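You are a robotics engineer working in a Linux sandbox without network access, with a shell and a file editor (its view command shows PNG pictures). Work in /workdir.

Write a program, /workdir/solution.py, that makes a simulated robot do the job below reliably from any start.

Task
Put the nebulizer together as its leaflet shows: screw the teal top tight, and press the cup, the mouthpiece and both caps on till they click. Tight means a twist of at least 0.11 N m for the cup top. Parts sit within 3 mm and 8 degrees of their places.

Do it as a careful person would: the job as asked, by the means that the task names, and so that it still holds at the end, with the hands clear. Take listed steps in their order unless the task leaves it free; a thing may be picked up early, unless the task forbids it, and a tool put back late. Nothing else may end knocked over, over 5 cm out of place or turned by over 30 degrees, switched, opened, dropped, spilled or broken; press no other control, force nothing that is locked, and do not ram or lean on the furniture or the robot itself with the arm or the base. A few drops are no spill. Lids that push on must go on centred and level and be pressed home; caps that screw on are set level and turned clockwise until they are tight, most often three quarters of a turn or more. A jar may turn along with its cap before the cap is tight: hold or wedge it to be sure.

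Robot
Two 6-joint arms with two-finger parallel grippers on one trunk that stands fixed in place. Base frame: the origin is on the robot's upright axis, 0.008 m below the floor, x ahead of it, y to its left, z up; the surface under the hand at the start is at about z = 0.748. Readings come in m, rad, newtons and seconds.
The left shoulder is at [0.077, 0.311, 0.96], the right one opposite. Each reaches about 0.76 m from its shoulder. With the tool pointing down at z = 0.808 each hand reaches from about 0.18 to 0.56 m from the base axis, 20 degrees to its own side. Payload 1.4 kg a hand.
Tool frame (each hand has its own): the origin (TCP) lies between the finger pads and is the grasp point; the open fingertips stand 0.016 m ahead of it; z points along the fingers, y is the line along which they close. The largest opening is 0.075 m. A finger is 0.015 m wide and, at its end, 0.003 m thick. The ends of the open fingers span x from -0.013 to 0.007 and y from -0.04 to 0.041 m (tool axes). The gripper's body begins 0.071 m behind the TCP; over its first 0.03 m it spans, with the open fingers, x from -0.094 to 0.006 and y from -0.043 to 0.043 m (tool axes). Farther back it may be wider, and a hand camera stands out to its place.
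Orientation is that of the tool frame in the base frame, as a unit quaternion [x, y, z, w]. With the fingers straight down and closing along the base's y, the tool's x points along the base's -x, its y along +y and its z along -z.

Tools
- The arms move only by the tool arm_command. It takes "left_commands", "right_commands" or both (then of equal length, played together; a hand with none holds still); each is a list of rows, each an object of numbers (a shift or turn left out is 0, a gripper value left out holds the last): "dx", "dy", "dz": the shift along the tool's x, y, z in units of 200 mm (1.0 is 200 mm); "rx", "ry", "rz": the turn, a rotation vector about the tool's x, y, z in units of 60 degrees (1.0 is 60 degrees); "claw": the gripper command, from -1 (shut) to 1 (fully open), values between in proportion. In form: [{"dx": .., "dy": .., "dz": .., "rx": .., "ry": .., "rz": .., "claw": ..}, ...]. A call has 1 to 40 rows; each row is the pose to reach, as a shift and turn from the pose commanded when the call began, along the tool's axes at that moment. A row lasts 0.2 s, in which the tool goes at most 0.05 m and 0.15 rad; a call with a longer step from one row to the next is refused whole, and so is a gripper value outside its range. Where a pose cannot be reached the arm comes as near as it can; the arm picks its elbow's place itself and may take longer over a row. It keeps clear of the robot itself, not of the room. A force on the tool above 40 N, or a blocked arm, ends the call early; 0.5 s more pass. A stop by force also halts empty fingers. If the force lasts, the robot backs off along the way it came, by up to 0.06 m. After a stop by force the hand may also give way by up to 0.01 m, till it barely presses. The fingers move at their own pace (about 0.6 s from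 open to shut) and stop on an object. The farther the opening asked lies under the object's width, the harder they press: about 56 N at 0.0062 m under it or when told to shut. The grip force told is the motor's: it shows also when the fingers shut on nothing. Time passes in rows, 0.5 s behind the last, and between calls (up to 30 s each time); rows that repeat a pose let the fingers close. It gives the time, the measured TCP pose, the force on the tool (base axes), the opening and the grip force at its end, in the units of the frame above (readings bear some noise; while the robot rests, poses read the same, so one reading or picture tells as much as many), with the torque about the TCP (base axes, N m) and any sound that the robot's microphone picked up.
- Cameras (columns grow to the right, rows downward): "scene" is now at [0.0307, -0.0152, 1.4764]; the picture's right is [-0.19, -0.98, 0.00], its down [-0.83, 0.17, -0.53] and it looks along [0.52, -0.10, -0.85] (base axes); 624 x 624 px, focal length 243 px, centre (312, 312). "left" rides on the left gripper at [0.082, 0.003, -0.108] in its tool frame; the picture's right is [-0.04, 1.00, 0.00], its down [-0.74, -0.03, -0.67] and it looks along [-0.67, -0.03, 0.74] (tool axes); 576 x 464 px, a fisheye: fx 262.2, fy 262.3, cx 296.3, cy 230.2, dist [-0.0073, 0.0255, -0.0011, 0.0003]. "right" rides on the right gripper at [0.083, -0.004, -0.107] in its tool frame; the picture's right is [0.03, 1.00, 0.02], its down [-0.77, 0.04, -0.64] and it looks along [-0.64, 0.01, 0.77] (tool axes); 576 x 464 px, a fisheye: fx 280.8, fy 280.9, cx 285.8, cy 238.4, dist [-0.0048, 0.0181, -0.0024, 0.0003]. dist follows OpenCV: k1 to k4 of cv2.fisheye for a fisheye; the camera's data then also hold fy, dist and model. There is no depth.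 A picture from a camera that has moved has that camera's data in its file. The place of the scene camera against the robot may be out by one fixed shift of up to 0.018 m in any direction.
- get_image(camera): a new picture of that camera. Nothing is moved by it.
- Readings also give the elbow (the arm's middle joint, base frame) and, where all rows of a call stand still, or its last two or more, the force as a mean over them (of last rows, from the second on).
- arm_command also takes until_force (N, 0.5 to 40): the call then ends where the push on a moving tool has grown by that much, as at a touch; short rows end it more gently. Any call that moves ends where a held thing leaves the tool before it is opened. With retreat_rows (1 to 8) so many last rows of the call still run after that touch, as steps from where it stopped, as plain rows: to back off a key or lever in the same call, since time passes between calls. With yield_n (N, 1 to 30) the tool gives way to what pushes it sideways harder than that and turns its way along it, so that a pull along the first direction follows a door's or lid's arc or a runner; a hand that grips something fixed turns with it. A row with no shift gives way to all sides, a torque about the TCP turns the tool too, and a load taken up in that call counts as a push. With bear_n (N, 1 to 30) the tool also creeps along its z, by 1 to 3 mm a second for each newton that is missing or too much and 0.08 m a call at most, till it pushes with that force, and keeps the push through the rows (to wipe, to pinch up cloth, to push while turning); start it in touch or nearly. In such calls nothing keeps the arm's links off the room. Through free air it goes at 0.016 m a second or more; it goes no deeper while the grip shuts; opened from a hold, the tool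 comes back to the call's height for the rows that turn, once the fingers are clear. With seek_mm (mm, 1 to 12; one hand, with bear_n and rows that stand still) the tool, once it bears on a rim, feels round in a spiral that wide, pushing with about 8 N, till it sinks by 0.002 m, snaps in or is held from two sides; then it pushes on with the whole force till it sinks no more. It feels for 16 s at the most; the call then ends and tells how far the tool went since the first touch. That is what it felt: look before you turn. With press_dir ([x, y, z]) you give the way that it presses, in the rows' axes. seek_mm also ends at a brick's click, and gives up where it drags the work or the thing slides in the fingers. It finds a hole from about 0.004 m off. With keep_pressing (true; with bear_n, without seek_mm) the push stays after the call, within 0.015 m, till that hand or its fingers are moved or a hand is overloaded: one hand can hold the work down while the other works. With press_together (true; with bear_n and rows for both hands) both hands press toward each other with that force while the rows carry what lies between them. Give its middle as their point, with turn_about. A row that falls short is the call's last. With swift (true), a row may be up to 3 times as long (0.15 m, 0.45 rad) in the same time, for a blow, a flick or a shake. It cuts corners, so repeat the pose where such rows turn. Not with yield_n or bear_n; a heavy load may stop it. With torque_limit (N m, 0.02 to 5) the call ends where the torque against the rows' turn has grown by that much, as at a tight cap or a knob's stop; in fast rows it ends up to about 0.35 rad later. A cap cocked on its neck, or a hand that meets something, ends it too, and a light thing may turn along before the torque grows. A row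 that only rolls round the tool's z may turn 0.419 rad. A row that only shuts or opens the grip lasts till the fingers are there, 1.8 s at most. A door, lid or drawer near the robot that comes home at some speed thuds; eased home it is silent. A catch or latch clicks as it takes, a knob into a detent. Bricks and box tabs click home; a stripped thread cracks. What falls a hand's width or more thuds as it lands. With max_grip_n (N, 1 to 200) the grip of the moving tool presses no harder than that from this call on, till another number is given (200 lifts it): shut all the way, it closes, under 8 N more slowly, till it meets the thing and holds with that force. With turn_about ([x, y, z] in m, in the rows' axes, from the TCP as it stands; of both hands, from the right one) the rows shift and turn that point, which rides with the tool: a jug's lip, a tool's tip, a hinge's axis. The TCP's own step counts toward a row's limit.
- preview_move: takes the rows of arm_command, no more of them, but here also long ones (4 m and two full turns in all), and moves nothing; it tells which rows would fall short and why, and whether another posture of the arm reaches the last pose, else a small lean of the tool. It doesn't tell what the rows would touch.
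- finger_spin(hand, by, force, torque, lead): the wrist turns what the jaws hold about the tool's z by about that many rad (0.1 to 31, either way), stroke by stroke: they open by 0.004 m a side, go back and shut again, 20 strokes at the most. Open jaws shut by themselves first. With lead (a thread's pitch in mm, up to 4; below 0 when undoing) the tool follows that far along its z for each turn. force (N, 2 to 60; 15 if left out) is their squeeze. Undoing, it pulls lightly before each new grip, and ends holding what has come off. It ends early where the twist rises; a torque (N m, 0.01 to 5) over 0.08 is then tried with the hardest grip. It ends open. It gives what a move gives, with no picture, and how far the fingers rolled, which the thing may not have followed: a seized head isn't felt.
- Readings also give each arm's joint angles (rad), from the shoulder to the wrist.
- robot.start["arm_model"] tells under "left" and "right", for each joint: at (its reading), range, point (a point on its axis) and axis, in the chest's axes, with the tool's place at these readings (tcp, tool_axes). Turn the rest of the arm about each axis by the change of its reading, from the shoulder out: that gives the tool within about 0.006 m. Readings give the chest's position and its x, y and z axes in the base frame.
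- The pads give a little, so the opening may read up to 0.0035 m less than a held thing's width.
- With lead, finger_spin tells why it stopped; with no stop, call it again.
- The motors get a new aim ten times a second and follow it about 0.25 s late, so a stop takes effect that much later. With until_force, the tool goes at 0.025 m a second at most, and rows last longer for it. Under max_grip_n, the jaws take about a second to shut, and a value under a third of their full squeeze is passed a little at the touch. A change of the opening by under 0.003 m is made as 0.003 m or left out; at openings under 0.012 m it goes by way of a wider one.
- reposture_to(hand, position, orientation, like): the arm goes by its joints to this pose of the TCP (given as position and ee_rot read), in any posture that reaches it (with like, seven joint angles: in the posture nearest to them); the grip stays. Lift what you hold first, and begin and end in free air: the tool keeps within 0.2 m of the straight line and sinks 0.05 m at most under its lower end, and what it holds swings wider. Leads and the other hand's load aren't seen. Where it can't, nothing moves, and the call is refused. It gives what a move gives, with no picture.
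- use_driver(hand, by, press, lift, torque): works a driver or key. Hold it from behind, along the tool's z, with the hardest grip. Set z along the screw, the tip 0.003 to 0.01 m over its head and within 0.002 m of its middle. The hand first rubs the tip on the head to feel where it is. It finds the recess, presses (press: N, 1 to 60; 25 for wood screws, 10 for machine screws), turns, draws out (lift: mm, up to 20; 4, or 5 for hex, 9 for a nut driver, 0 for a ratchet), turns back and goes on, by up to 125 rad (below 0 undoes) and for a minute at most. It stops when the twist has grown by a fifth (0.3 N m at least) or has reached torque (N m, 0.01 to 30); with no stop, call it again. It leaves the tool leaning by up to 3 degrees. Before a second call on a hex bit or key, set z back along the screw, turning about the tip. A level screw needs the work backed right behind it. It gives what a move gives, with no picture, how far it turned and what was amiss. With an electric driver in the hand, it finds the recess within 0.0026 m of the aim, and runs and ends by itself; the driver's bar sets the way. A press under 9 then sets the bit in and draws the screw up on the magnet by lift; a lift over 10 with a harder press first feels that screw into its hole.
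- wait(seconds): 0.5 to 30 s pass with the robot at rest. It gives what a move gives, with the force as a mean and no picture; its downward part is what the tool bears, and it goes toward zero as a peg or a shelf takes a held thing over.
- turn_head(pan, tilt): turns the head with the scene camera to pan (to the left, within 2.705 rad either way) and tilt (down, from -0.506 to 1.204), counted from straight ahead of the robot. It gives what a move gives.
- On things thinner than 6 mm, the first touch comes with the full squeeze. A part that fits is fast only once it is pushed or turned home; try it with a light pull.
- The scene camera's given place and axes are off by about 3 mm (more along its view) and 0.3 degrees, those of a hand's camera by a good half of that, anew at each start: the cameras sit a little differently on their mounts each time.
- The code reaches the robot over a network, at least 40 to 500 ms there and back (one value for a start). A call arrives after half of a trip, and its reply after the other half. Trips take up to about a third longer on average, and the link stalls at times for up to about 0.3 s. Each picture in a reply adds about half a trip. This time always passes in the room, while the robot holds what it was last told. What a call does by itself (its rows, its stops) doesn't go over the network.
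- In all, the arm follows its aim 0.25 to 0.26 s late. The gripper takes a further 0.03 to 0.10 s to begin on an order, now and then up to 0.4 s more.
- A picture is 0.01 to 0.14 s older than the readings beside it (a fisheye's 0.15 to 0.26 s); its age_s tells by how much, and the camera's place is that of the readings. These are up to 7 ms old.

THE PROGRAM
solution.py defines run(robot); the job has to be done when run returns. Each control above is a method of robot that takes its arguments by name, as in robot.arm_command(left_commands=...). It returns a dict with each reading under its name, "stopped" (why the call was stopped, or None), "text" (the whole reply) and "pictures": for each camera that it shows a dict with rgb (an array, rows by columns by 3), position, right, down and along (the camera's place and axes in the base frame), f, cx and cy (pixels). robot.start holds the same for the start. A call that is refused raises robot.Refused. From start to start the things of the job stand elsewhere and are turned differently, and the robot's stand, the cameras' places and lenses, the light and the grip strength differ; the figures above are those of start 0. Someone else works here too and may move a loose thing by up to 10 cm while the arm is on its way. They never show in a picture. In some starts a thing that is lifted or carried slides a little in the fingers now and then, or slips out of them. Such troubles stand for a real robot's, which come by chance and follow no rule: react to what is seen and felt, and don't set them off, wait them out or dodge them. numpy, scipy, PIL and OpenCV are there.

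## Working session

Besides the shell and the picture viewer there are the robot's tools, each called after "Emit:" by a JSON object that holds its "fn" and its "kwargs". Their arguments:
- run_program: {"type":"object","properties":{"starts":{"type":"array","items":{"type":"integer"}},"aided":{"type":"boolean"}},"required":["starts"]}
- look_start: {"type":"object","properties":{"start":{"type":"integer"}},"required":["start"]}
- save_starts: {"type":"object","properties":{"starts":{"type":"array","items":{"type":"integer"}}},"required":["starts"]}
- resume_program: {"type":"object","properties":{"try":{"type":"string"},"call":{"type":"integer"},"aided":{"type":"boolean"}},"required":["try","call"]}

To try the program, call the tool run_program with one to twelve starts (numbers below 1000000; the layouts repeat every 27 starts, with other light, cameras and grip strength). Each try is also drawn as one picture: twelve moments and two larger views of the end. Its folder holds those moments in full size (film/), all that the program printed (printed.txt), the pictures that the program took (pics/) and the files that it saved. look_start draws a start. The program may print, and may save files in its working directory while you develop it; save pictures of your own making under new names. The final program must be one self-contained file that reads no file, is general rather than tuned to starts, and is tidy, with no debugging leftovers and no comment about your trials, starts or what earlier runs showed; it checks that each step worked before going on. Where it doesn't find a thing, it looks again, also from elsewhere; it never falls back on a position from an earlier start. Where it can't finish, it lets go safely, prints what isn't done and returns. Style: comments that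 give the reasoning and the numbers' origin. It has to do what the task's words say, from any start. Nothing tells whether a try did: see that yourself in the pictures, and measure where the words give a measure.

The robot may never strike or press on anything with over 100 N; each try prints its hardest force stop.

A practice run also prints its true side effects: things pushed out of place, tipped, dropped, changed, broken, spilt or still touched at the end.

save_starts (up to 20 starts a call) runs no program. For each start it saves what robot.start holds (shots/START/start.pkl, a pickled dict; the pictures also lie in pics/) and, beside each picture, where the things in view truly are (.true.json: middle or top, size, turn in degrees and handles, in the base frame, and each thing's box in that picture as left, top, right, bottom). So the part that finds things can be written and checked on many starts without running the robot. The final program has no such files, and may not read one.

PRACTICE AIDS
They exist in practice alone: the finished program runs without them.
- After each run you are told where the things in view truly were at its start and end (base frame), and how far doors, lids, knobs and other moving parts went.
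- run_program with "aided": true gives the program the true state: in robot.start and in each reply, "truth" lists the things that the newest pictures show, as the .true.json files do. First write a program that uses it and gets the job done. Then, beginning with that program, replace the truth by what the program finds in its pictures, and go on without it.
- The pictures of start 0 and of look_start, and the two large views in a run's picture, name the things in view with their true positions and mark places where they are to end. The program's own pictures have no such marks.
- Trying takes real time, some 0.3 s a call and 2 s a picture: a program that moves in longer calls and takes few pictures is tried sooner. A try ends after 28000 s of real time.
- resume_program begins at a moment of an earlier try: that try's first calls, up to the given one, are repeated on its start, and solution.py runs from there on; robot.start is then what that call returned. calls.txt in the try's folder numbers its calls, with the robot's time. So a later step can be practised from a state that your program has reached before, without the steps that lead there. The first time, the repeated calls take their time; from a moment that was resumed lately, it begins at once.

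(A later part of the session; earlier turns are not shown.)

```bash
cd /workdir && cat src/c_vision.py
```

```text
# ------------------------------------------------------------------ pictures

def sample(image, pixels):
    """Bilinear samples of an image; zero outside of it."""
    count = pixels.size // 2
    rows = np.zeros((count // 256 + 1, 256, 2), np.float32)
    rows.reshape(-1, 2)[:count] = pixels.reshape(-1, 2)
    values = cv2.remap(image, rows, None, cv2.INTER_LINEAR).reshape(rows.size // 2, -1)
    return values[:count].reshape(pixels.shape[:-1] + image.shape[2:])


class Thing:
    """A solid at a place."""

    def __init__(self, name, solid, link):
        self.name, self.solid, self.link = name, solid, link

    @property
    def pose(self):
        return self.link.pose

    @property
    def middle(self):
        return carry(self.pose, self.solid.middle)


class View:
    """A picture with its lens and the link of its camera."""

    def __init__(self, picture):
        self.rgb = picture["rgb"]
        self.lab = cv2.GaussianBlur(cv2.cvtColor(self.rgb.astype(np.float32) / 255, cv2.COLOR_RGB2Lab), (0, 0), 0.6)
        axes = Rotation.from_matrix(np.array([picture[k] for k in ("right", "down", "along")]).T)
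        self.told = frame(axes.as_matrix(), picture["position"])
        self.link = Link(self.told)
        self.focal = np.array([picture["f"], picture.get("fy", picture["f"])])
        self.centre = np.array([picture["cx"], picture["cy"]])
        self.dist = picture["dist"] if picture.get("model") == "fisheye" else None
        self.smooth = cv2.GaussianBlur(self.rgb.astype(np.float32), (0, 0), 1.0)
        self.grey = np.log([200.0] * 3)
        self.blockers = []
        self.free = np.zeros(self.rgb.shape[:2], np.float32)
        self.free[4:-4, 4:-4] = 1
        if self.dist is not None:
            rows, columns = np.indices(self.free.shape)
            # The fisheye's image circle ends at least 1.1 focal lengths out.
            self.free *= np.hypot(columns - self.centre[0], rows - self.centre[1]) < 1.07 * self.focal[0]

    def stretch(self, angle):
        return np.polyval(np.r_[self.dist[::-1], 1], angle * angle)

    def project(self, points):
        local = carry(inv(self.link.pose), points)
        if self.dist is None:
            return local[..., :2] / np.maximum(local[..., 2:], MM) * self.focal + self.centre
        aside = np.hypot(local[..., 0], local[..., 1]) + 1e-12
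        angle = np.arctan2(aside, local[..., 2])
        return local[..., :2] * (angle * self.stretch(angle) / aside)[..., None] * self.focal + self.centre

    def on_level(self, pixels, height):
        """Where the rays through the pixels meet a level plane."""
        flat = (pixels - self.centre) / self.focal
        rays = np.c_[flat, np.ones(len(flat))]
        if self.dist is not None:
            angle = bent = norm(flat, axis=1)
            for _ in range(8):
                angle = bent / self.stretch(angle)
            rays = np.c_[unit(flat) * np.sin(angle)[:, None], np.cos(angle)]
        pose = self.link.pose
        rays = rays @ pose[:3, :3].T
        return pose[:3, 3] + rays * (height - pose[2, 3]) / np.minimum(rays[:, 2:], -1e-3)

    def shows(self, points, others=()):
        """Which points are in the picture and behind neither a hand nor one of the others."""
        seen = sample(self.free, self.project(points)) > 0.99
        eye = self.link.pose[:3, 3]
        sight = unit(points - eye)
        for other, swell in [(other, 0.3 * MM) for other in others if other.name not in TRAYS] + self.blockers:
            back = inv(other.pose)
            to_middle = other.middle - eye
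            near = seen & (to_middle @ to_middle - (sight @ to_middle) ** 2 < (other.solid.radius + swell) ** 2)
            if near.any():
                seen[near] = ~other.solid.hides(carry(back, points[near]), carry(back, eye), swell)
        return seen

    def tints(self, pixels):
        """Log red/green, blue/green and brightness, against this camera's grey."""
        red, green, blue = np.moveaxis(np.log(sample(self.smooth, pixels) + 10) - self.grey, -1, 0)
        return np.stack([red - green, blue - green, (red + green + blue) / 3], -1)


class Outline:
    """What a view should show of a thing's edges, and what it does show there."""

    STEP = 0.25     # px between samples across an edge
    HALF = 3.0      # the Lab contrast that counts as half an edge: a few times the grain

    def __init__(self, view, thing, others=()):
        self.view, self.thing = view, thing
        pose, eye = thing.pose, view.link.pose[:3, 3]
        index, rim = thing.solid.outline(carry(inv(pose), eye))
        points = carry(pose, thing.solid.points[index])
        seen = view.shows(points, [other for other in others if other.name != thing.name])
        sight = unit(points - eye)
        along = thing.solid.along[index] @ pose[:3, :3].T
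        pixel = norm(points - eye, axis=1, keepdims=True) / view.focal[0]
        across = np.cross(sight, along) / pixel
        # Samples under 3 px apart tell less than one measurement each.
        weight = np.minimum(norm(across, axis=1) / 3, 1) * np.where(rim, 1, 0.4)
        outward = (thing.solid.face_a + thing.solid.face_b)[index] @ pose[:3, :3].T
        across = unit(across) * np.where((across * outward).sum(1, keepdims=True) < 0, -1, 1)
        self.share = weight[seen].sum() / (weight.sum() + 1e-9)
        self.index, self.rim, self.weight, self.points = index[seen], rim[seen], weight[seen], points[seen]
        self.slope = (across / pixel)[seen]
        self.pixels = view.project(self.points)
        self.across = view.project((points + across * pixel)[seen]) - self.pixels
        self.along = unit(view.project((points + along / 10)[seen]) - self.pixels)

    def colours(self, offsets):
        """Lab colours at these distances (px) outside of each sample."""
        line = self.pixels[:, None] + self.across[:, None] * np.asarray(offsets)[:, None]
        return sum(sample(self.view.lab, line + k * self.along[:, None]) for k in (-1.2, 0, 1.2)) / 3

    def edges(self, reach):
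        """Offsets up to reach px, and for each sample the strength (0 to 1)
        of the edge that peaks at each offset."""
        count = int(reach / self.STEP)
        offsets = np.arange(-count - 4, count + 5) * self.STEP
        colours = self.colours(offsets)
        contrast = norm(colours[:, 6:] - colours[:, :-6], axis=2)
        contrast = cv2.GaussianBlur(contrast, (7, 1), 1.5, borderType=cv2.BORDER_REPLICATE)
        inner = contrast[:, 1:-1]
        peak = (inner >= contrast[:, :-2]) & (inner > contrast[:, 2:])
        # Sharpening leaves a weak echo beside a strong edge.
        peak &= inner > 0.4 * cv2.dilate(contrast, np.ones((1, 21)))[:, 1:-1]
        return offsets[4:-4], peak * inner ** 2 / (inner ** 2 + self.HALF ** 2) * (0.7 + 0.3 * inner / (inner + 15))

    def nearest(self, reach):
        """The offset and the strength of the likeliest edge at each sample."""
        offsets, strength = self.edges(reach)
        strength = strength * np.exp(-(offsets / reach) ** 2 * 2)
        return offsets[strength.argmax(1)], strength.max(1)

    def support(self):
        """How well edges back the outline: about 0.1 on a bare top, 0.6 on the thing."""
        return float(self.nearest(2.0)[1] @ self.weight / self.weight.sum()) if self.weight.sum() > 2 else 0.0

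    def jacobian(self, links):
        """The px that each sample moves across its edge per unit of each link's give."""
        blocks = []
        for link in links:
            sign = self.thing.link.hangs_on(link) - self.view.link.hangs_on(link)
            pose = link.pose
            lever = np.cross(self.points - pose[:3, 3], self.slope)
            blocks.append(sign * np.c_[self.slope @ pose[:3, :3], lever @ pose[:3, :3]] * link.give)
        return np.hstack(blocks)


def outlines(views, things, others):
    found = (Outline(view, thing, others) for view in views for thing in things)
    return [outline for outline in found if len(outline.points) > 2]


def snap(link, views, things, others, reach=12):
    """Move a link to where the things' outlines meet the most edges. Trying
    many moves at once avoids being caught by the nearest wrong edge."""
    lines = outlines(views, things, others)
    if not lines:
        return
    jacobian = np.vstack([line.jacobian([link]) for line in lines]) / Outline.STEP
    strength = np.vstack([line.edges(reach)[1] * line.weight[:, None] for line in lines]).astype(np.float32)
    strength = np.pad(strength, ((0, 0), (12, 12)))
    rows, last = np.arange(len(strength)), strength.shape[1] - 1
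    draws = np.random.default_rng(0)
    moves = np.zeros((1, 6))
    for spread, blur in ((1.3, 1.5), (0.4, 1.0), (0.15, 0.7), (0.06, 0.7)):
        bell = np.exp(-0.5 * (np.arange(-11, 12) * Outline.STEP / blur) ** 2)
        field = np.max([np.roll(strength, k - 11, 1) * b for k, b in enumerate(bell)], 0)
        moves = np.r_[moves, np.resize(moves, (1000, 6)) + spread * draws.normal(size=(1000, 6)) * (link.give > 0)]
        columns = np.clip(moves @ jacobian.T + last / 2 + 0.5, 0, last).astype(int)
        score = field[rows, columns].sum(1) - 0.5 * ((moves + link.moved) ** 2).sum(1)
        moves = moves[np.argsort(-score)[:12]]
    link.moved = link.moved + moves[0]


def refine(links, views, things, others, reaches=(3.0, 2.0, 1.5)):
    """Least squares of the links on the nearest edges. Returns what the edges
    alone tell about the links, as an information matrix in units of give."""
    size = 6 * len(links)
    for reach in reaches:
        information, pull = np.zeros((size, size)), -np.concatenate([link.moved for link in links])
        for line in outlines(views, things, others):
            offset, strength = line.nearest(reach)
            jacobian = line.jacobian(links)
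            weighted = jacobian.T * (line.weight * strength)
            information += weighted @ jacobian
            pull += weighted @ offset
        step = np.linalg.solve(information + np.eye(size), pull)
        for link, part in zip(links, step.reshape(-1, 6)):
            link.moved = link.moved + part
    return information


def grid(centre, span, step):
    """A square of places: rows run along x, columns along y."""
    line = np.arange(-int(span / step), int(span / step) + 1) * step
    return np.stack(np.meshgrid(centre[0] + line, centre[1] + line, indexing="ij"), -1)


def at_height(places, height):
    return np.concatenate([places, np.full(places.shape[:-1] + (1,), height)], -1)


class EdgeMap:
    """A view laid onto a level plane, as the strength of edges in 12 directions.
    There, every edge of a solid moves in proportion to the solid."""

    HIDDEN = 0.2    # what an unseen edge counts: more than clutter, less than a match

    def __init__(self, view, centre, span, level, step, others):
        self.eye, self.level, self.step = view.link.pose[:3, 3], level, step
        points = at_height(grid(centre, span, step), level)
        self.corner, self.size = points[0, 0, :2], len(points)
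        coarse = points[::4, ::4]
        seen = view.shows(coarse.reshape(-1, 3), others).reshape(coarse.shape[:2]).astype(np.float32)
        seen = cv2.resize(seen, points.shape[:2]) > 0.99
        image = cv2.GaussianBlur(sample(view.lab, view.project(points)), (0, 0), 1.0)
        dx, dy = (cv2.Sobel(image, -1, *way, scale=1 / 8) for way in ((0, 1), (1, 0)))
        xx, xy, yy = (cv2.GaussianBlur((a * b).sum(2), (0, 0), 0.8) for a, b in ((dx, dx), (dx, dy), (dy, dy)))
        double = np.arange(12, dtype=np.float32)[:, None, None] * np.float32(np.pi / 6)
        agreement = ((yy - xx) * np.cos(double) - 2 * xy * np.sin(double)) / (xx + yy + 1.0)
        self.field = np.where(seen, np.maximum(agreement, -0.3), np.float32(self.HIDDEN)).ravel()

    def score(self, solid, rest, places):
        """How well the solid's outline meets edges at each of some close places."""
        middle = np.r_[places.mean(0), 0]
        index, rim = solid.outline(carry(inv(rest), self.eye - middle))
        rays = carry(rest, solid.points[index]) + middle - self.eye
        along = solid.along[index] @ rest[:3, :3].T
        length = np.cumsum(norm(np.cross(unit(rays), along), axis=1) * np.where(rim, 1, 0.4))
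        chosen = np.searchsorted(length, (np.arange(48) + 0.5) / 48 * length[-1])
        rays, along = rays[chosen], along[chosen]
        along = along - rays * along[:, 2:] / rays[:, 2:]
        cell = np.round(bearing(along.T) * 12 / np.pi).astype(int) % 12
        spread = (self.level - self.eye[2]) / rays[:, 2] / self.step
        for axis in (0, 1):
            at = ((places[:, axis, None] - middle[axis] + rays[:, axis]) * spread
                  + (self.eye[axis] - self.corner[axis]) / self.step + 0.5)
            cell = cell * self.size + np.clip(at, 0, self.size - 1).astype(int)
        return self.field[cell].mean(1)


def likeness(tints, colour):
    """0 to 1. Shade and glare change brightness and saturation much, hue little."""
    hue = np.array(colour[:2])
    miss = tints[..., :2] - hue
    paler = miss @ unit(hue)
    strong = norm(hue)
    return np.exp(-0.5 * ((paler / (0.07 + 0.35 * strong)) ** 2
                          + np.maximum((miss ** 2).sum(-1) - paler ** 2, 0) / (0.07 + 0.12 * strong) ** 2
                          + ((tints[..., 2] - colour[2]) / 0.35) ** 2))


def search(solid, colour, rests, views, centre, span, step, others, keep=6):
    """The likeliest poses of a solid: one of the rests, shifted to near the centre."""
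    level = np.mean([carry(rest, solid.middle)[2] for rest in rests])
    places = grid(centre, span, step).reshape(-1, 2)
    points = at_height(places, level)
    if colour:
        seen = np.array([view.shows(points, others) for view in views])
        alike = np.array([likeness(view.tints(view.project(points)), colour) > 0.03 for view in views])
        places = places[2 * (seen & alike).sum(0) >= np.maximum(seen.sum(0), 1)]
    if not len(places):
        return []
    low, high = places.min(0), places.max(0)
    maps = [EdgeMap(view, (low + high) / 2, (high - low).max() / 2 + solid.radius + 0.06, level, step / 2, others)
            for view in views]
    tile = np.unique((places - low) // (30 * step), axis=0, return_inverse=True)[1].ravel()
    found = []
    for close in (places[tile == k] for k in range(tile.max() + 1)):
        for rest in rests:
            score = sum(edges.score(solid, rest, close) for edges in maps)
            for _ in range(2):
                best = close[score.argmax()]
                found.append((score.max(), shift(*best) @ rest))
                score[norm(close - best, axis=1) < 6 * step] = -9
    poses = []
    for _, pose in sorted(found, key=lambda pair: -pair[0]):
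        if all(norm(carry(pose - other, solid.skin[::20]), axis=1).max() > 5 * step for other in poses):
            poses.append(pose)
            if len(poses) == keep:
                break
    return poses
```

```bash
cd /workdir && cat src/d_arm.py
```

```text
# ------------------------------------------------------------------ the arms

class Arm:
    """One arm's geometry, its readings, and its rows of commands."""

    # From the robot's arm model, reduced to a planar arm with a two-axis wrist.
    UPPER, FORE, KINK, WRIST = 0.264, np.hypot(0.06, 0.245), np.arctan2(0.06, 0.245), 0.074
    TOOL = shift(0.044, 0, 0.1664)
    LOWEST = np.array([-2.58, -1.53, 0.42, -1.53, 0.04, -2.05])
    HIGHEST = np.array([3.01, 2.05, 3.05, 1.53, 3.10, 2.05])
    USUAL = np.array([0.3, 0.7, 1.3, 0.7, 1.57, 0])
    # Joint stiffness in N m/rad, from pressing on the table.
    STIFFNESS = np.array([80, 80, 80, 12, 12, 12])
    # Why the tool is not where it is read, as standard deviations: each joint's
    # offset, sag and gain, then the poses of the arm's base and of the hand.
    ERRORS = np.r_[0.015, 0.02, 0.02, 0.04, 0.03, 0.04, [0.03] * 3, [0.1] * 3, [0.006] * 6,
                   [0.003] * 3, [0.005] * 3, [0.002] * 3, [0.004] * 3]

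    def __init__(self, robot, side):
        self.robot, self.side = robot, side
        self.mirror = 1 if side == "right" else -1
        self.base = shift(0.06, -0.3 * self.mirror, 0.96)
        self.errors = np.zeros(len(self.ERRORS))
        self.note(robot.start)
        self.sent = self.read
        self.lens = View(robot.start["pictures"][side])
        self.mount = inv(self.read) @ self.lens.told
        self.held = None        # a Thing whose link is its pose in the tool's axes
        self.heard = ""
        self.grey = np.log([200.0] * 3)
        self.calibrated = False
        self.shapes = {}

    def note(self, reply):
        axes = Rotation.from_quat(reply[self.side + "_ee_rot"]).as_matrix()
        self.read = frame(axes, reply[self.side + "_position"])
        self.opening = reply[self.side + "_gripper_width"]
        self.force = np.array(reply.get(self.side + "_mean force", reply[self.side + "_contact_force"]))

    def forward(self, q):
        lean = np.array([q[1], q[1] + q[2] - self.KINK, q[1] + q[2] + q[3]])
        lengths = [self.UPPER, self.FORE, self.WRIST]
        return (self.base @ rz(self.mirror * q[0]) @ shift(0.02 + np.sin(lean) @ lengths, 0, np.cos(lean) @ lengths)
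                @ ry(lean[2]) @ rx(self.mirror * (q[4] - np.pi / 2)) @ rz(self.mirror * q[5]) @ self.TOOL)

    def inverse(self, pose):
        """The joint angles for a pose; a stretched elbow where it is too far."""
        wrist = carry(pose, -self.TOOL[:3, 3]) - self.base[:3, 3]
        swing = bearing(wrist)
        rest = rz(-swing) @ pose
        lean = np.arctan2(rest[0, 2], rest[2, 2]) % (2 * np.pi)
        rest = ry(-lean) @ rest
        out = np.hypot(wrist[0], wrist[1]) - 0.02 - self.WRIST * np.sin(lean)
        up = wrist[2] - self.WRIST * np.cos(lean)
        cosine = (out ** 2 + up ** 2 - self.UPPER ** 2 - self.FORE ** 2) / (2 * self.UPPER * self.FORE)
        elbow = np.arccos(min(1, max(-1, cosine)))
        shoulder = np.arctan2(out, up) - np.arctan2(self.FORE * np.sin(elbow), self.UPPER + self.FORE * np.cos(elbow))
        return np.array([self.mirror * swing, shoulder, elbow + self.KINK, lean - shoulder - elbow - self.KINK,
                         np.pi / 2 + self.mirror * np.arctan2(-rest[1, 2], rest[2, 2]),
                         self.mirror * np.arctan2(-rest[0, 1], rest[0, 0])])

    def jacobian(self, q, point):
        """How a point of the tool moves with each joint."""
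        here = carry(self.forward(q), point)
        return np.array([carry(self.forward(q + 1e-5 * step), point) - here for step in np.eye(6)]).T / 1e-5

    def true(self, read, errors=None):
        """Where the tool is when it is read at this pose."""
        offset, sag, gain, base, hand = (self.errors if errors is None else errors).reshape(5, 6)
        q = self.inverse(read)
        lever = self.jacobian(q, np.array([-0.04, 0, -0.13]))[2]
        bent = self.forward(q + offset + sag * lever + gain * (q - self.USUAL))
        return self.base @ motion(base) @ inv(self.base) @ bent @ motion(hand) @ inv(self.forward(q)) @ read

    def reading_for(self, pose):
        read = pose
        for _ in range(3):
            read = pose @ inv(self.true(read)) @ read
        return read

    @property
    def pose(self):
        return self.true(self.read)

    def ease(self, pose):
        """How far the joints stay from their ends at a true pose; below 0 it is out of reach."""
        q = self.inverse(pose) - self.errors[:6]
        return min((q - self.LOWEST).min(), (self.HIGHEST - q).min())

    def shape(self, opening, camera=True):
        key = round(opening / MM), camera
        if key not in self.shapes:
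            self.shapes[key] = Hulls(finger_pieces(key[0] * MM) + body_pieces() + camera * camera_pieces(self.mount))
        return self.shapes[key]

    def skin(self, pose, opening):
        """Points about a centimetre apart all over the hand, as an obstacle."""
        shares = np.linspace(0, 1, 9)[:, None, None, None]
        points = np.vstack([(shares * piece + (1 - shares) * piece[:, None]).reshape(-1, 3)
                            for piece in self.shape(opening).pieces])
        return carry(pose, thinned(points, 0.01))

    def play(self, commands, opening=None, pace=1.0, **options):
        """Send commands in the readings' terms, in rows of at most 40 mm and
        0.12 rad times the pace. Returns False if the robot cut the call short."""
        steps = []
        for start, end in zip([self.sent] + commands, commands):
            move = twist(inv(start) @ end)
            count = 1 + int(max(norm(move[:3]) / 0.04, norm(move[3:]) / 0.12) / pace)
            steps += [blend(start, end, (k + 1) / count) for k in range(count)]
        claw = {} if opening is None else {"claw": float(np.clip(2 * opening / WIDEST - 1, -1, 1))}
        for first in range(0, len(steps), 40):
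            rows = [dict(zip(("dx", "dy", "dz", "rx", "ry", "rz"),
                             map(float, twist(inv(self.sent) @ step) / np.repeat([0.2, 60 * DEG], 3))), **claw)
                    for step in steps[first:first + 40]]
            reply = self.robot.arm_command(**{self.side + "_commands": rows}, **options)
            self.sent = steps[first:first + 40][-1]
            self.note(reply)
            self.heard += reply["text"]
            if reply["stopped"] or "as far as the arm can" in reply["text"]:
                self.sent = self.read
                return False
        return True

    def reposture(self, read):
        """An absolute move, which also brings the commanded pose into step."""
        quaternion = Rotation.from_matrix(read[:3, :3]).as_quat()
        self.note(self.robot.reposture_to(hand=self.side, position=read[:3, 3].tolist(), orientation=quaternion.tolist()))
        self.sent = read

    def nudge(self, goal, **options):
        """Move the command by what the tool lacks to a true pose, keeping its lag."""
        return self.play([self.reading_for(goal) @ inv(self.read) @ self.sent], **options)

    def settle(self, goal, across=0.6 * MM, upright=1.5 * MM, tries=6):
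        """Friction leaves the tool short of a command, so nudge until it is there."""
        for _ in range(tries):
            miss = (goal - self.pose)[:3, 3]
            if norm(miss[:2]) < across and abs(miss[2]) < upright and norm(twist(inv(goal) @ self.pose)[3:]) < 1.2 * DEG:
                return True
            if not self.nudge(goal, pace=0.4):
                break
        return False
```

```bash
cd /workdir && cat src/e_bench.py src/f_moves.py; cat dev/e5.py dev/tail.py dev/mk.sh dev/S.py dev/ed.py
```

```text
# -------------------------------------------------------- what is on the table

STEADY = (1.0, 1.0, 1.0, 0.15, 0.15, 0.15)      # what calibration leaves of a tool's error
PLATE_BLUE, TRAY_GREY = (-0.4, 0.25, -0.2), (0, 0, -0.1)


class Bench:
    """The arms' calibration and the places of all things, kept up by pictures.

    A Kalman filter holds both arms' errors, then the compressor's x, y, z and
    turn, and the scale of the set."""

    def __init__(self, robot):
        self.robot = robot
        self.arms = [Arm(robot, "left"), Arm(robot, "right")]
        # The task gives the table's height to about a centimetre.
        self.state = np.r_[np.zeros(2 * len(Arm.ERRORS)), 0, 0, 0.745, 0, 1]
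        self.spread = np.diag(np.r_[Arm.ERRORS, Arm.ERRORS, 1, 1, 0.01, 1, 0.05] ** 2)
        self.scale, self.solids, self.things = 0.0, {}, {}
        self.compressor = self.things["compressor"] = Thing("compressor", None, Link(np.eye(4)))
        self.adopt()

    @property
    def table(self):
        return self.state[-3]

    def other(self, arm):
        return self.arms[arm is self.arms[0]]

    def all_but(self, *names):
        return [thing for thing in self.things.values() if thing.name not in names]

    def adopt(self):
        """Hand the filter's state on to the arms and the things."""
        for arm, errors in zip(self.arms, self.state[:-5].reshape(2, -1)):
            arm.errors = errors
        self.compressor.link.prior = shift(*self.state[-5:-2]) @ rz(self.state[-2])
        if abs(self.state[-1] - self.scale) > 0.001:
            self.scale = self.state[-1]
            self.solids = {"compressor": compressor_solid(self.scale)}
            self.solids.update(dict.fromkeys(TRAYS, tray_solid(self.scale)))
            self.solids.update({name: stands_solid(name, self.scale) for name in STANDS})
            self.solids.update({name: part_solid(kind, self.scale) for name, kind in KINDS.items()})
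            for thing in self.things.values():
                thing.solid = self.solids[thing.name]

    def loosen(self, metres):
        """Allow for the compressor having slid by about that much."""
        for k, sigma in ((-5, metres), (-4, metres), (-2, metres / 0.1)):
            self.spread[k, k] += sigma ** 2

    def picture(self, arm):
        """A new view of a hand's camera, placed by the calibration."""
        view = View(self.robot.get_image(camera=arm.side)["pictures"][arm.side])
        view.arm, view.read, view.grey = arm, arm.read, arm.grey
        view.tool = Link(arm.pose, give=STEADY)
        view.link = Link(arm.mount, view.tool)
        other = self.other(arm)
        view.blockers = [(Thing(arm.side, arm.shape(arm.opening, camera=False), view.tool), 1.0 * MM),
                         (Thing(other.side, other.shape(other.opening), Link(other.pose)), 2.0 * MM)]
        return view

    def check_mount(self, arm):
        """The camera sits some millimetres off its told place: measure it on the fingers."""
        view = self.picture(arm)
        fingers = [Thing(sign, Solid(finger_loft(sign), creases_above=1), Link(shift(y=sign * arm.opening / 2), view.tool))
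                   for sign in (1, -1)]
        view.link = Link(arm.mount, view.tool, (1.5, 1.5, 2.5, 0.15, 0.15, 0.15))
        view.blockers = [(Thing("rail", Hulls([box((-96, 8), (-70, 70), (-80, -46)) * MM]), view.tool), 0)]
        snap(view.link, [view], fingers, fingers, 20)
        refine([view.link], [view], fingers, fingers)
        if min(line.support() for line in outlines([view], fingers, fingers)) > 0.5:
            arm.mount = view.link.local

    def mismatch(self, view, state, seen):
        """The tool by the filter's state against the tool as seen on the compressor."""
        seen = frame(seen[:3, :3], seen[:3, 3] * state[-1])
        tool = shift(*state[-5:-2]) @ rz(state[-2]) @ seen @ inv(view.arm.mount)
        return twist(inv(tool) @ view.arm.true(view.read, state[:-5].reshape(2, -1)[self.arms.index(view.arm)]))

    def linearise(self, view, state, seen):
        miss = self.mismatch(view, state, seen)
        return miss, np.array([self.mismatch(view, state + 1e-6 * step, seen) - miss
                               for step in np.eye(len(state))]).T / 1e-6

    def camera_on_compressor(self, view):
        seen = inv(self.compressor.pose) @ view.link.pose
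        return frame(seen[:3, :3], seen[:3, 3] / self.scale)

    def fit_on_compressor(self, view, start, give):
        """Shift the view until the compressor fits; returns the support and the tool's pose."""
        tool, target, others = view.tool, [self.compressor], self.all_but()
        steady, tool.prior, tool.give = tool.give, start, give
        snap(tool, [view], target, others, 14)
        tool.settle()
        tool.give = 8 * steady
        information = refine([tool], [view], target, others, (5, 4, 3, 2, 1.5)) / np.outer(tool.give, tool.give)
        tool.settle()
        tool.give = steady
        return Outline(view, self.compressor, others).support(), tool.pose, information

    def register(self, view):
        """Calibrate on the compressor in this view. True if that worked, False
        if it is not to be found, None if too little of it can show."""
        tool, expected, here = view.tool, view.tool.pose, self.compressor.pose
        share = Outline(view, self.compressor, self.all_but()).share
        # A part of the outline will do to follow it, but not to find it.
        if share < (0.3 if view.arm.calibrated else 0.75):
            return None
        fits = [self.fit_on_compressor(view, expected, 2.5 * tool.give)]
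        if fits[0][0] < 0.6 and share > 0.6:
            tool.prior = expected
            rests = [shift(z=self.table) @ rz(self.state[-2] + turn * DEG) for turn in range(-40, 41, 4)]
            for pose in search(self.compressor.solid, None, rests, [view], here[:2, 3], 0.14, 4 * MM, (), keep=5):
                if max(fit[0] for fit in fits) < 0.6:
                    fits.append(self.fit_on_compressor(view, here @ inv(pose) @ expected, 6 * tool.give))
        support, tool.prior, information = max(fits, key=lambda fit: fit[0])
        if support > 0.55:
            noise = inv(information + np.eye(6)) + np.diag(tool.give ** 2)
            seen, state = self.camera_on_compressor(view), self.state
            for turn in range(3):
                miss, slope = self.linearise(view, state, seen)
                # Six standard deviations off: somebody has moved the compressor.
                if turn == 0 and miss @ inv(slope @ self.spread @ slope.T + noise) @ miss > 60:
                    self.loosen(0.05)
                gain = self.spread @ slope.T @ inv(slope @ self.spread @ slope.T + noise)
                state = self.state + gain @ (slope @ (state - self.state) - miss)
            self.state, self.spread = state, self.spread - gain @ slope @ self.spread
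            self.adopt()
            view.arm.calibrated = True
        tool.prior = view.arm.true(view.read)
        return support > 0.55

    def spot_compressor(self):
        """Find the compressor from the head, which is good to about 12 mm."""
        view = View(self.robot.get_image(camera="scene")["pictures"]["scene"])
        solid, best = self.solids["compressor"], (0.0, None)
        rests = [shift(z=self.table) @ rz(turn * DEG) for turn in range(0, 360, 6)]
        for pose in search(solid, PLATE_BLUE, rests, [view], (0.52, 0), 0.4, 5 * MM, (), keep=8):
            thing = Thing("compressor", solid, Link(pose, give=(8, 8, 0, 0, 0, 3)))
            # Moving the camera along its line of sight stands in for the unknown scale.
            sight = thing.middle - view.told[:3, 3]
            zoom = Link(shift(*view.told[:3, 3]) @ rz(bearing(sight)) @ ry(angle_between(sight, UP)), give=(0, 0, 50, 0, 0, 0))
            view.link = Link(inv(zoom.pose) @ view.told, zoom)
            refine([thing.link, zoom], [view], [thing], (), (4, 3, 2, 2))
            plate = at_height(grid((0, 0), 40, 10).reshape(-1, 2) * [1.8, 1], PLATE)
            sockets = np.array([FILTER_SOCKET + (72,), VIAL_SOCKET + (72,), CUP_SOCKET + (75,)])
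            blue, ringed = (likeness(view.tints(view.project(carry(thing.pose, points * self.scale * MM))), PLATE_BLUE).mean()
                            for points in (plate, sockets))
            best = max(best, (Outline(view, thing).support() * min(1, 5 * blue) * (1 - 0.3 * ringed / (blue + 1e-6)), thing.pose),
                       key=lambda pair: pair[0])
        if best[0] > 0.3:
            self.state[[-5, -4, -2]] = *best[1][:2, 3], bearing(best[1][:2, 0])
            self.loosen(0.01)
            self.adopt()
        return best[0]

    def floor_at(self, point):
        """The height of what a part at this point would rest on."""
        tops = [(tray, (85, 75), FLOOR) for tray in TRAYS] + [("compressor", (88, 58), PLATE)]
        return self.table + self.scale * MM * max(
            [top for name, half, top in tops if name in self.things
             and (abs(carry(inv(self.things[name].pose), point)[:2]) < np.array(half) * self.scale * MM).all()], default=0)

    def rests(self, name, tilts, floor):
        """The poses in which a part lies at these tilts, its middle over the origin."""
        solid, poses = self.solids[name], []
        for tilt in tilts:
            laid = ry(tilt * DEG)
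            laid = shift(*-carry(laid, solid.middle)[:2], floor - carry(laid, solid.corners)[:, 2].min()) @ laid
            round_about = not KINDS[name].spout and tilt % 180 == 0
            poses += [rz(turn * DEG) @ laid for turn in range(0, 1 if round_about else 360, 10)]
        return poses

    def fitted(self, name, pose, views, give, reaches=(4, 3, 2, 1.5)):
        """A thing moved from this pose to fit the views; give is in the room's axes."""
        pivot = Link(shift(*carry(pose, self.solids[name].middle)), give=give)
        thing = Thing(name, self.solids[name], Link(inv(pivot.pose) @ pose, pivot))
        refine([pivot], views, [thing], self.all_but(), reaches)
        thing.link = Link(thing.pose)
        return thing

    def evidence(self, thing, views):
        """The edges' support for a thing, lessened where its colour is wrong
        or little of it shows."""
        lines = outlines(views, [thing], self.all_but())
        if not lines:
            return 0.0
        shares = np.array([line.share for line in lines])
        support = (shares @ [line.support() for line in lines] + 0.2 * EdgeMap.HIDDEN) / (shares.sum() + 0.2)
        if thing.name not in KINDS:
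            return support
        tints = np.vstack([line.view.tints((line.pixels - 3 * line.across)[line.rim]) for line in lines])
        thing.tint = np.median(tints, 0)
        return support * min(1, 0.3 + 1.5 * likeness(tints, KINDS[thing.name].colour).sum() / (len(tints) + 1))

    def find_tray(self, name, views, centre):
        """Find the tray near a point; its floor then serves as the camera's grey."""
        rests = [shift(z=self.table) @ rz(turn * DEG) for turn in range(0, 180, 4)]
        found = [self.fitted(name, pose, views, (5, 5, 1.5, 0, 0, 3))
                 for pose in search(self.solids[name], None, rests, views, centre, 0.18, 4 * MM, [self.compressor], keep=4)
                 if norm((pose - self.compressor.pose)[:2, 3]) > 0.12]
        tray = max(found, key=lambda thing: self.evidence(thing, views), default=None)
        if tray is None or self.evidence(tray, views) < 0.4:
            return None
        self.things[tray.name] = tray
        floor = carry(tray.pose, at_height(grid((0, 0), 0.06, 0.008).reshape(-1, 2), FLOOR * MM))
        for view in views:
            colours = sample(view.smooth, view.project(floor[view.shows(floor, self.all_but())]))
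            if len(colours) > 30:
                view.grey = view.arm.grey = np.log(np.median(colours, 0) + 10)
        return tray

    def align(self, views, tray):
        """Take out what calibration leaves, so that the views agree on the tray."""
        tray.link = Link(tray.pose, give=(3, 3, 1, 0, 0, 2))
        links = [tray.link] + [view.tool for view in views]
        refine(links, views, [tray, self.compressor], self.all_but())
        for link in links:
            link.settle()

    def candidates(self, name, views, centre, span, tilts, floor):
        """(evidence, thing) for the likeliest places of a part."""
        found = []
        for pose in search(self.solids[name], KINDS[name].colour, self.rests(name, tilts, floor),
                           views, centre, span, 2.5 * MM, [self.compressor]):
            pose = shift(z=self.floor_at(carry(pose, self.solids[name].middle)) - floor) @ pose
            thing = self.fitted(name, pose, views, (3, 3, 1, 2, 2, 5))
            crowded = any(thing.solid.gap(carry(inv(thing.pose) @ other.pose, other.solid.skin), 0) < -4.5 * MM
                          for other in self.all_but(name, *TRAYS, *STANDS))
            found.append((0.0 if crowded else self.evidence(thing, views), thing))
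        return found


# ------------------------------------------------------------- getting about

ROOM = 0.018        # kept around a travelling hand, which trails its command by up to 10 mm


class Mover(Bench):
    """Moves the hands among the things, and to where their cameras see."""

    def obstacles(self, *but):
        return np.vstack([carry(thing.pose, thing.solid.skin) for thing in self.all_but(*but)])

    def clearance(self, arm, pose, opening, cloud, held=None, most=ROOM):
        """The room around a hand and what it holds, counted up to most."""
        gap = most
        for solid, place in [(arm.shape(opening), pose)] + ([(held.solid, pose @ held.pose)] if held else []):
            x, _, z = carry(place, solid.corners).T
            # The shelf that carries the arms ends at x = 0.16, its top at z = 0.9.
            gap = min(solid.gap(carry(inv(place), cloud), gap), z.min() - self.table, np.maximum(x - 0.16, z - 0.9).min())
        return gap

    def route(self, arm, goal, opening):
        """The lowest way to a pose that keeps its room: up, across and down."""
        other, start = self.other(arm), arm.pose
        cloud = np.vstack([self.obstacles(), other.skin(other.pose, other.opening)])

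        def room(pose):
            return min(self.clearance(arm, pose, width, cloud, arm.held) for width in {opening, arm.opening})

        ends = [(end[:3, 3], room(end)) for end in (start, goal)]
        best = (np.inf, None)
        for top in min(start[2, 3], goal[2, 3]) + np.arange(0, 0.33, 0.025):
            corners = [start] + [shift(z=top - end[2, 3]) @ end for end in (start, goal) if top > end[2, 3]] + [goal]
            joints = [np.clip(arm.inverse(pose), arm.LOWEST + arm.errors[:6], arm.HIGHEST + arm.errors[:6]) for pose in corners]
            way = [arm.forward(q) for a, b in zip(joints, joints[1:])
                   for q in np.linspace(a, b, 2 + int(abs((b - a) * [1, 1, 0.7, 0.6, 0.6, 0.4]).max() / 0.025))[1:]]
            # Near its ends a way cannot have more room than they do.
            lack = max(min(ROOM, *(gap - 2 * MM + 0.25 * norm(pose[:2, 3] - at[:2]) for at, gap in ends)) - room(pose)
                       for pose in way)
            best = min(best, (lack, way), key=lambda pair: pair[0])
            if lack < 0.5 * MM:
                break
        if best[0] > 10 * MM:
            raise Trouble(f"the {arm.side} hand has no free way")
        return best[1][::-2][::-1]

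    def travel(self, arm, goal, opening=None):
        way = self.route(arm, goal, arm.opening if opening is None else opening)
        if not arm.play([arm.reading_for(pose) for pose in way + way[-1:]], opening):
            if norm((arm.pose - goal)[:3, 3]) > 0.02:
                raise Trouble(f"the {arm.side} hand was stopped on its way")

    def viewpoint(self, arm, points, heading, slope, distance, beside=None):
        """A tool pose from which the camera sees the points, as nearly as can be
        along this heading, down this slope and from this far. beside is the pose
        that the other hand will have."""
        other, lens, middle = self.other(arm), arm.lens, points.mean(0)
        beside = other.pose if beside is None else beside
        things = self.obstacles()
        hands = np.vstack([other.skin(pose, WIDEST) for pose in (beside, other.pose)])
        options = sorted(itertools.product(range(-60, 61, 15), (0, -10, 10, 20, -20), (1, 1.15, 1.3, 1.5, 1.8),
                                           (27, 18, 35), (0, -15, 15, -30, 30)), key=self.detour)
        best = (np.inf, None)
        for option in options:
            if self.detour(option) > best[0]:
                break
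            swing, steeper, farther, below, aside = option
            along = attitude(heading + swing * DEG, np.pi / 2 - slope - steeper * DEG)
            # The camera looks 42 degrees higher than the fingers point.
            pose = rz(aside * DEG) @ along @ ry((42 - below) * DEG)
            pose[:3, 3] = middle - distance * farther * along[:3, 2] - pose[:3, :3] @ arm.mount[:3, 3]
            if arm.ease(pose) < 0.15:
                continue
            lens.link = Link(pose @ arm.mount)
            lens.blockers = [(Thing(arm.side, arm.shape(WIDEST, camera=False), Link(pose)), 3 * MM)]
            cost = self.detour(option) + 6 * (1 - lens.shows(points).mean())
            if (cost < best[0] and self.clearance(arm, pose, WIDEST, things, most=0.04) > 0.035
                    and self.clearance(arm, pose, WIDEST, hands, most=0.04) > 0.035):
                best = (cost, pose)
        if best[1] is None:
            raise Trouble(f"the {arm.side} camera cannot get a view")
        return best[1]

    @staticmethod
    def detour(option):
        swing, steeper, farther, below, aside = option
        return abs(swing) / 40 + abs(steeper) / 30 + 2 * (farther - 1) + abs(below - 27) / 60 + abs(aside) / 100

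    def look(self, arm):
        view = self.picture(arm)
        view.registered = self.register(view)
        return view

    def look_at(self, arm, points, heading, slope, distance):
        self.travel(arm, self.viewpoint(arm, points, heading, slope, distance), WIDEST)
        return self.look(arm)

    def facing(self, arm, point):
        return bearing(point[:2] - arm.base[:2, 3])

    def parking(self, arm):
        return shift(0.26, -0.42 * arm.mirror, 0.98) @ attitude(0, 0)

    def calibrate(self, arm):
        """Look at the compressor in differing postures."""
        for swing, slope, distance in ((0, 40, 0.33), (-35, 35, 0.26), (35, 45, 0.26), (0, 25, 0.33)):
            points = carry(self.compressor.pose, self.compressor.solid.skin[::40])
            self.look_at(arm, points, self.facing(arm, points.mean(0)) + swing * DEG, slope * DEG, distance)

    def overview(self, arm, centre, radius, swings):
        """Views of a patch of the table from several sides."""
        points = at_height(grid(centre, radius, radius / 3).reshape(-1, 2), self.table + 0.02)
        return [self.look_at(arm, points, self.facing(arm, centre) + swing * DEG, 55 * DEG, 0.17 + 1.2 * radius)
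                for swing in swings]
def run(robot):
    B=Mover(robot)
    for a in B.arms: a.reposture(B.parking(a))
    robot.turn_head(pan=0.0,tilt=0.9);dbg('spot',B.spot_compressor())
    for a in B.arms:
        B.check_mount(a);B.calibrate(a)
        c=B.state[-5:-3]+[-.04,-.24*a.mirror];V=B.overview(a,c,.12,(0,));t=B.find_tray(a.side+' tray',V,c);dbg(a.side,t and t.pose[:3,3])
        V+=B.overview(a,t.pose[:2,3] if t else c,.08,(-40,0,40));dbg([v.registered for v in V])
        B.travel(a,B.parking(a))


# ---- development only
import pickle as _pk, time as _tm, traceback as _tb
class _Log:
    def __init__(s,r): s.r=r;s.start=r.start;s.Refused=r.Refused;s.log=[('start',{},r.start)];s.truth={t['name']:t for t in r.start.get('truth',[])}
    def __getattr__(s,n):
        def f(**k):
            try: r=getattr(s.r,n)(**k)
            except s.r.Refused as e: s.log.append((n,k,{'refused':str(e)}));print('REFUSED',n,e);raise
            s.log.append((n,k,r));s.truth.update({t['name']:t for t in r.get('truth',[])})
            ex=[l for l in r['text'].split('\n') if l and not l.startswith(('left_','right_','chest','head','t:')) and 'joints allow' not in l]
            if n!='get_image' and (ex or r['stopped']): print(f'   !{len(s.log)-1}',r['stopped'],ex)
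            return r
        return f
_run=run
def run(robot):
    global LOG
    np.set_printoptions(precision=2,suppress=True,linewidth=200);LOG=_Log(robot);t=_tm.process_time()
    try: _run(LOG)
    except Exception: print(_tb.format_exc())
    finally:
        _pk.dump(LOG.log,open('log.pkl','wb'));print('END calls',len(LOG.log),'pics',sum(l[0]=='get_image' for l in LOG.log),'cpu',round(_tm.process_time()-t));print(' '*2500)
def dbg(*a): print(f'[{len(LOG.log)-1}]',*[round(x,2) if isinstance(x,float) else x for x in a])
#!/bin/bash
# build a development solution.py: sources + optional experiment + logging tail
cd /workdir; cat src/[a-z]_*.py ${1:+dev/$1} dev/tail.py > solution.py; python -c "import ast;ast.parse(open('solution.py').read())"; wc -l solution.py
# loads the source parts into one namespace, plus drawing helpers
import glob as _g, pickle, time, sys, json
for _f in sorted(_g.glob('/workdir/src/[a-y]_*.py')): exec(compile(open(_f).read(),_f,'exec'))
np.set_printoptions(precision=2,suppress=True,linewidth=220)
def show(ims,cols,out='/tmp/a.png'):
    h=max(i.shape[0] for i in ims);w=max(i.shape[1] for i in ims);o=np.zeros((h*((len(ims)+cols-1)//cols),w*cols,3),np.uint8)
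    for k,i in enumerate(ims): o[k//cols*h:k//cols*h+i.shape[0],k%cols*w:k%cols*w+i.shape[1]]=i
    cv2.imwrite(out,o[...,::-1])
def readpose(r,h): return frame(Rotation.from_quat(r[h+'_ee_rot']).as_matrix(),r[h+'_position'])
def loadv(run):
    log=pickle.load(open(f'/workdir/runs/{run}/log.pkl','rb'));V=[];last=log[0]
    for r in log[1:]:
        if 'left_position' in r: last=r
        for n,p in r['pictures'].items():
            c=View(p);c.name=n;c.r=last;c.truth={t['name']:t for t in r.get('truth',[])};V.append(c)
    T={}
    for r in log[::-1]: T.update({t['name']:t for t in r.get('truth',[])})
    return V,T
def zoom(v,pix,c,half,k,cols=None,text=None):
    c=np.array(c,float);n=int(2*half*k);sg=-1 if v.dist is not None else 1
    M=np.array([[sg*k,0,n/2-sg*k*c[0]],[0,sg*k,n/2-sg*k*c[1]]]);im=cv2.warpAffine(v.rgb,M,(n,n),flags=cv2.INTER_CUBIC)
    for j,P in enumerate(pix):
        for x,y in P@M[:,:2].T+M[:,2]:
            if 0<x<n-1 and 0<y<n-1: im[int(y):int(y)+2,int(x):int(x)+2]=[(255,0,0),(255,255,0),(255,0,255),(0,255,0),(0,255,255)][j%5]
    if text: cv2.putText(im,text,(3,14),0,.45,(0,0,0),3);cv2.putText(im,text,(3,14),0,.45,(255,255,0),1)
    return im
def zoomon(v,lines,n=400,text=None,on=None):
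    P=np.vstack([l.pixels for l in lines]) if on is None else on;c=(P.min(0)+P.max(0))/2;half=np.ptp(P,axis=0).max()/2*1.15+6
    return cv2.resize(zoom(v,[l.pixels for l in lines],c,half,n/2/half,text=text),(n,n))
def shapefit(build,p,p0,sig,items,reach):
    """one Gauss-Newton step on shape parameters; items have views, things, links, key"""
    n=len(p);H=np.diag(1/sig**2);G=-(p-p0)/sig**2;cache={}
    for it in items:
        k=it['key']
        if k not in cache:
            b=build(p,k);D=[build(p+1e-4*e,k) for e in np.eye(n)]
            cache[k]=b,{m:np.array([(d[m].points-b[m].points)/1e-4 if d[m].points.shape==b[m].points.shape else 0*b[m].points for d in D]) for m in b}
        b,D=cache[k]
        for t in it['things']:
            if t.name in b: t.solid=b[t.name]
        oth=it.get('others',it['things'])
        refine(it['links'],it['views'],it['things'],oth,(reach,))
        m=6*len(it['links']);A=np.zeros((m+n,m+n));g=np.zeros(m+n);A[:m,:m]=np.eye(m);g[:m]=-np.concatenate([l.moved for l in it['links']])
        for l in outlines(it['views'],it['things'],oth):
            o,s=l.nearest(reach);Js=np.einsum('pij,ij->ip',D[l.thing.name][:,l.index],l.slope@l.thing.pose[:3,:3]) if l.thing.name in D else np.zeros((len(o),n))
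            J=np.c_[l.jacobian(it['links']),Js];W=J.T*(l.weight*s);A+=W@J;g+=W@o
        K=A[m:,:m]@inv(A[:m,:m]);H=H+A[m:,m:]-K@A[:m,m:];G=G+g[m:]-K@g[:m];it['K']=K
    d=np.linalg.solve(H,G)
    for it in items:
        for l,x in zip(it['links'],(it['K'].T@d).reshape(-1,6)): l.moved=l.moved-x
    return p+d,np.sqrt(np.diag(inv(H)))
def ed(f,*pairs):
    f='/workdir/src/'+f if not f.startswith('/') else f
    s=open(f).read()
    for a,b in zip(pairs[::2],pairs[1::2]):
        assert s.count(a)==1,(s.count(a),a)
        s=s.replace(a,b)
    open(f,'w').write(s)
def cut(f,a,b,new):
    """replace from marker a up to (not including) marker b (None: end of file)"""
    f='/workdir/src/'+f if not f.startswith('/') else f
    s=open(f).read();assert s.count(a)==1,(s.count(a),a);i=s.index(a);j=len(s) if b is None else s.index(b,i+1)
    open(f,'w').write(s[:i]+new+s[j:])
```

View /workdir/start0/pics/000_scene.png

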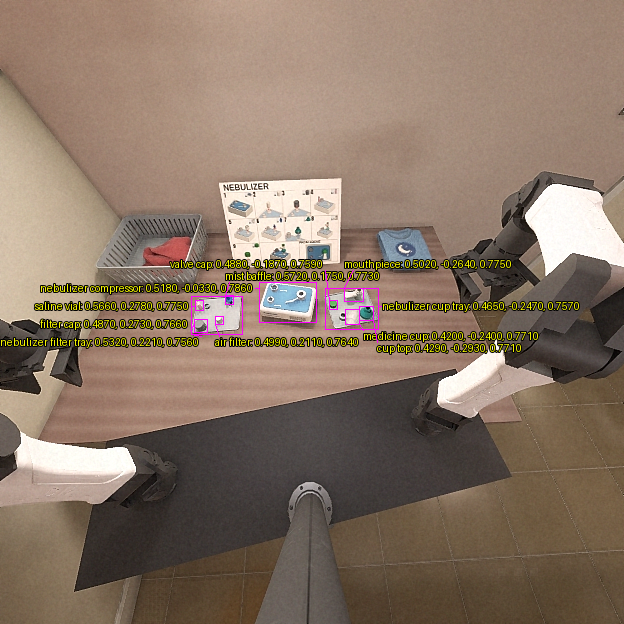

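```bash
cd /workdir && ls runs; for d in runs/010_*; do echo == $d; grep -v '^ *$' $d/printed.txt | cut -c1-200 | head -20; done; cat shots/0/pics/000_scene.true.json 2>/dev/null | head -60; ls shots/0 shots/0/pics
```

```text
003_start0
005_start13
005_start2
005_start24
006_start13
006_start24
006_start5
007_start13
007_start5
008_start0
008_start1
008_start10
008_start12
008_start26
008_start3
008_start4
008_start5
008_start6
008_start7
008_start8
008_start9
009_start1
010_start12
010_start15
010_start21
010_start27
010_start31
010_start32
010_start34
010_start36
010_start44
010_start8
== runs/010_start12
[4] spot 0.65
[15] left [0.54 0.15 0.74]
[21] [True, True, True, True]
[33] right [ 0.47 -0.31  0.74]
[39] [True, True, True, True]
END calls 41 pics 19 cpu 7
== runs/010_start15
[4] spot 0.68
[15] left [0.49 0.29 0.75]
[21] [True, True, True, True]
[33] right [ 0.55 -0.19  0.74]
[39] [True, True, True, True]
END calls 41 pics 19 cpu 6
== runs/010_start21
[4] spot 0.67
[15] left [0.56 0.22 0.75]
[21] [True, True, True, True]
[33] right [ 0.46 -0.22  0.75]
[39] [True, True, True, True]
END calls 41 pics 19 cpu 7
== runs/010_start27
[4] spot 0.49
[15] left [0.53 0.23 0.75]
[21] [True, True, True, True]
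[33] right [ 0.47 -0.25  0.75]
[39] [True, True, True, True]
END calls 41 pics 19 cpu 6
== runs/010_start31
[4] spot 0.7
[15] left [0.51 0.25 0.74]
[21] [True, True, True, True]
[33] right [ 0.52 -0.2   0.75]
[39] [True, True, True, True]
END calls 41 pics 19 cpu 6
== runs/010_start32
[4] spot 0.7
[15] left [0.42 0.23 0.74]
[21] [False, False, None, False]
[33] right [ 0.54 -0.21  0.74]
[39] [True, True, True, True]
END calls 41 pics 19 cpu 9
== runs/010_start34
[4] spot 0.67
[15] left [0.46 0.24 0.75]
[21] [True, True, True, True]
[33] right [ 0.52 -0.22  0.75]
[39] [True, True, True, True]
END calls 41 pics 19 cpu 6
== runs/010_start36
[4] spot 0.67
[15] left [0.48 0.25 0.74]
[21] [True, True, True, True]
[33] right [ 0.52 -0.18  0.74]
[39] [True, True, True, True]
END calls 41 pics 19 cpu 6
== runs/010_start44
[4] spot 0.68
[15] left [0.55 0.23 0.74]
[21] [True, True, True, True]
[33] right [ 0.46 -0.23  0.74]
[39] [True, True, True, True]
END calls 41 pics 19 cpu 6
== runs/010_start8
[4] spot 0.73
[15] left [0.58 0.03 0.74]
[21] [True, True, True, True]
[33] right [ 0.48 -0.38  0.74]
[39] [True, True, True, True]
END calls 41 pics 19 cpu 8
{"time_s": 0.0, "things": [{"name": "nebulizer compressor", "centre": [0.518, -0.033, 0.786], "size": [0.179, 0.122, 0.076], "yaw": -111.0, "tilt": 0, "foot_top_z": [0.748, 0.824], "box": [259, 282, 316, 322]}, {"name": "air filter", "centre": [0.499, 0.211, 0.764], "size": [0.018, 0.018, 0.024], "yaw": 72.0, "tilt": 0, "foot_top_z": [0.751, 0.776], "box": [215, 316, 223, 324]}, {"name": "saline vial", "centre": [0.566, 0.278, 0.775], "size": [0.013, 0.013, 0.047], "yaw": 14.0, "tilt": 0, "foot_top_z": [0.751, 0.798], "box": [195, 300, 203, 310]}, {"name": "mist baffle", "centre": [0.572, 0.175, 0.773], "size": [0.026, 0.026, 0.043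], "yaw": 88.0, "tilt": 0, "foot_top_z": [0.751, 0.795], "box": [225, 295, 233, 304]}, {"name": "filter cap", "centre": [0.487, 0.273, 0.766], "size": [0.032, 0.032, 0.03], "yaw": 80.0, "tilt": 0, "foot_top_z": [0.751, 0.782], "box": [194, 319, 207, 332]}, {"name": "medicine cup", "centre": [0.42, -0.24, 0.771], "size": [0.038, 0.038, 0.053], "yaw": -27.0, "tilt": 83, "foot_top_z": [0.748, 0.793], "box": [345, 309, 359, 324]}, {"name": "cup top", "centre": [0.429, -0.293, 0.771], "size": [0.045, 0.045, 0.04], "yaw": -159.0, "tilt": 0, "foot_top_z": [0.751, 0.791], "box": [359, 306, 373, 320]}, {"name": "mouthpiece", "centre": [0.502, -0.264, 0.775], "size": [0.026, 0.066, 0.047], "yaw": -178.0, "tilt": 2, "foot_top_z": [0.75, 0.8], "box": [344, 288, 363, 301]}, {"name": "valve cap", "centre": [0.488, -0.187, 0.759], "size": [0.027, 0.027, 0.015], "yaw": 169.0, "tilt": 0, "foot_top_z": [0.751, 0.766], "box": [329, 300, 337, 309]}, {"name": "nebulizer cup tray", "centre": [0.465, -0.247, 0.757], "size": [0.16, 0.141, 0.02], "yaw": -88.0, "tilt": 0, "foot_top_z": [0.748, 0.767], "box": [325, 288, 378, 329]}, {"name": "nebulizer filter tray", "centre": [0.532, 0.221, 0.756], "size": [0.16, 0.141, 0.017], "yaw": -96.0, "tilt": 0, "foot_top_z": [0.748, 0.765], "box": [191, 296, 242, 334]}]}shots/0:
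pics
start.pkl

shots/0/pics:
000_left.json
000_left.png
000_left.true.json
000_right.json
000_right.png
000_right.true.json
000_scene.json
000_scene.png
000_scene.true.json
```

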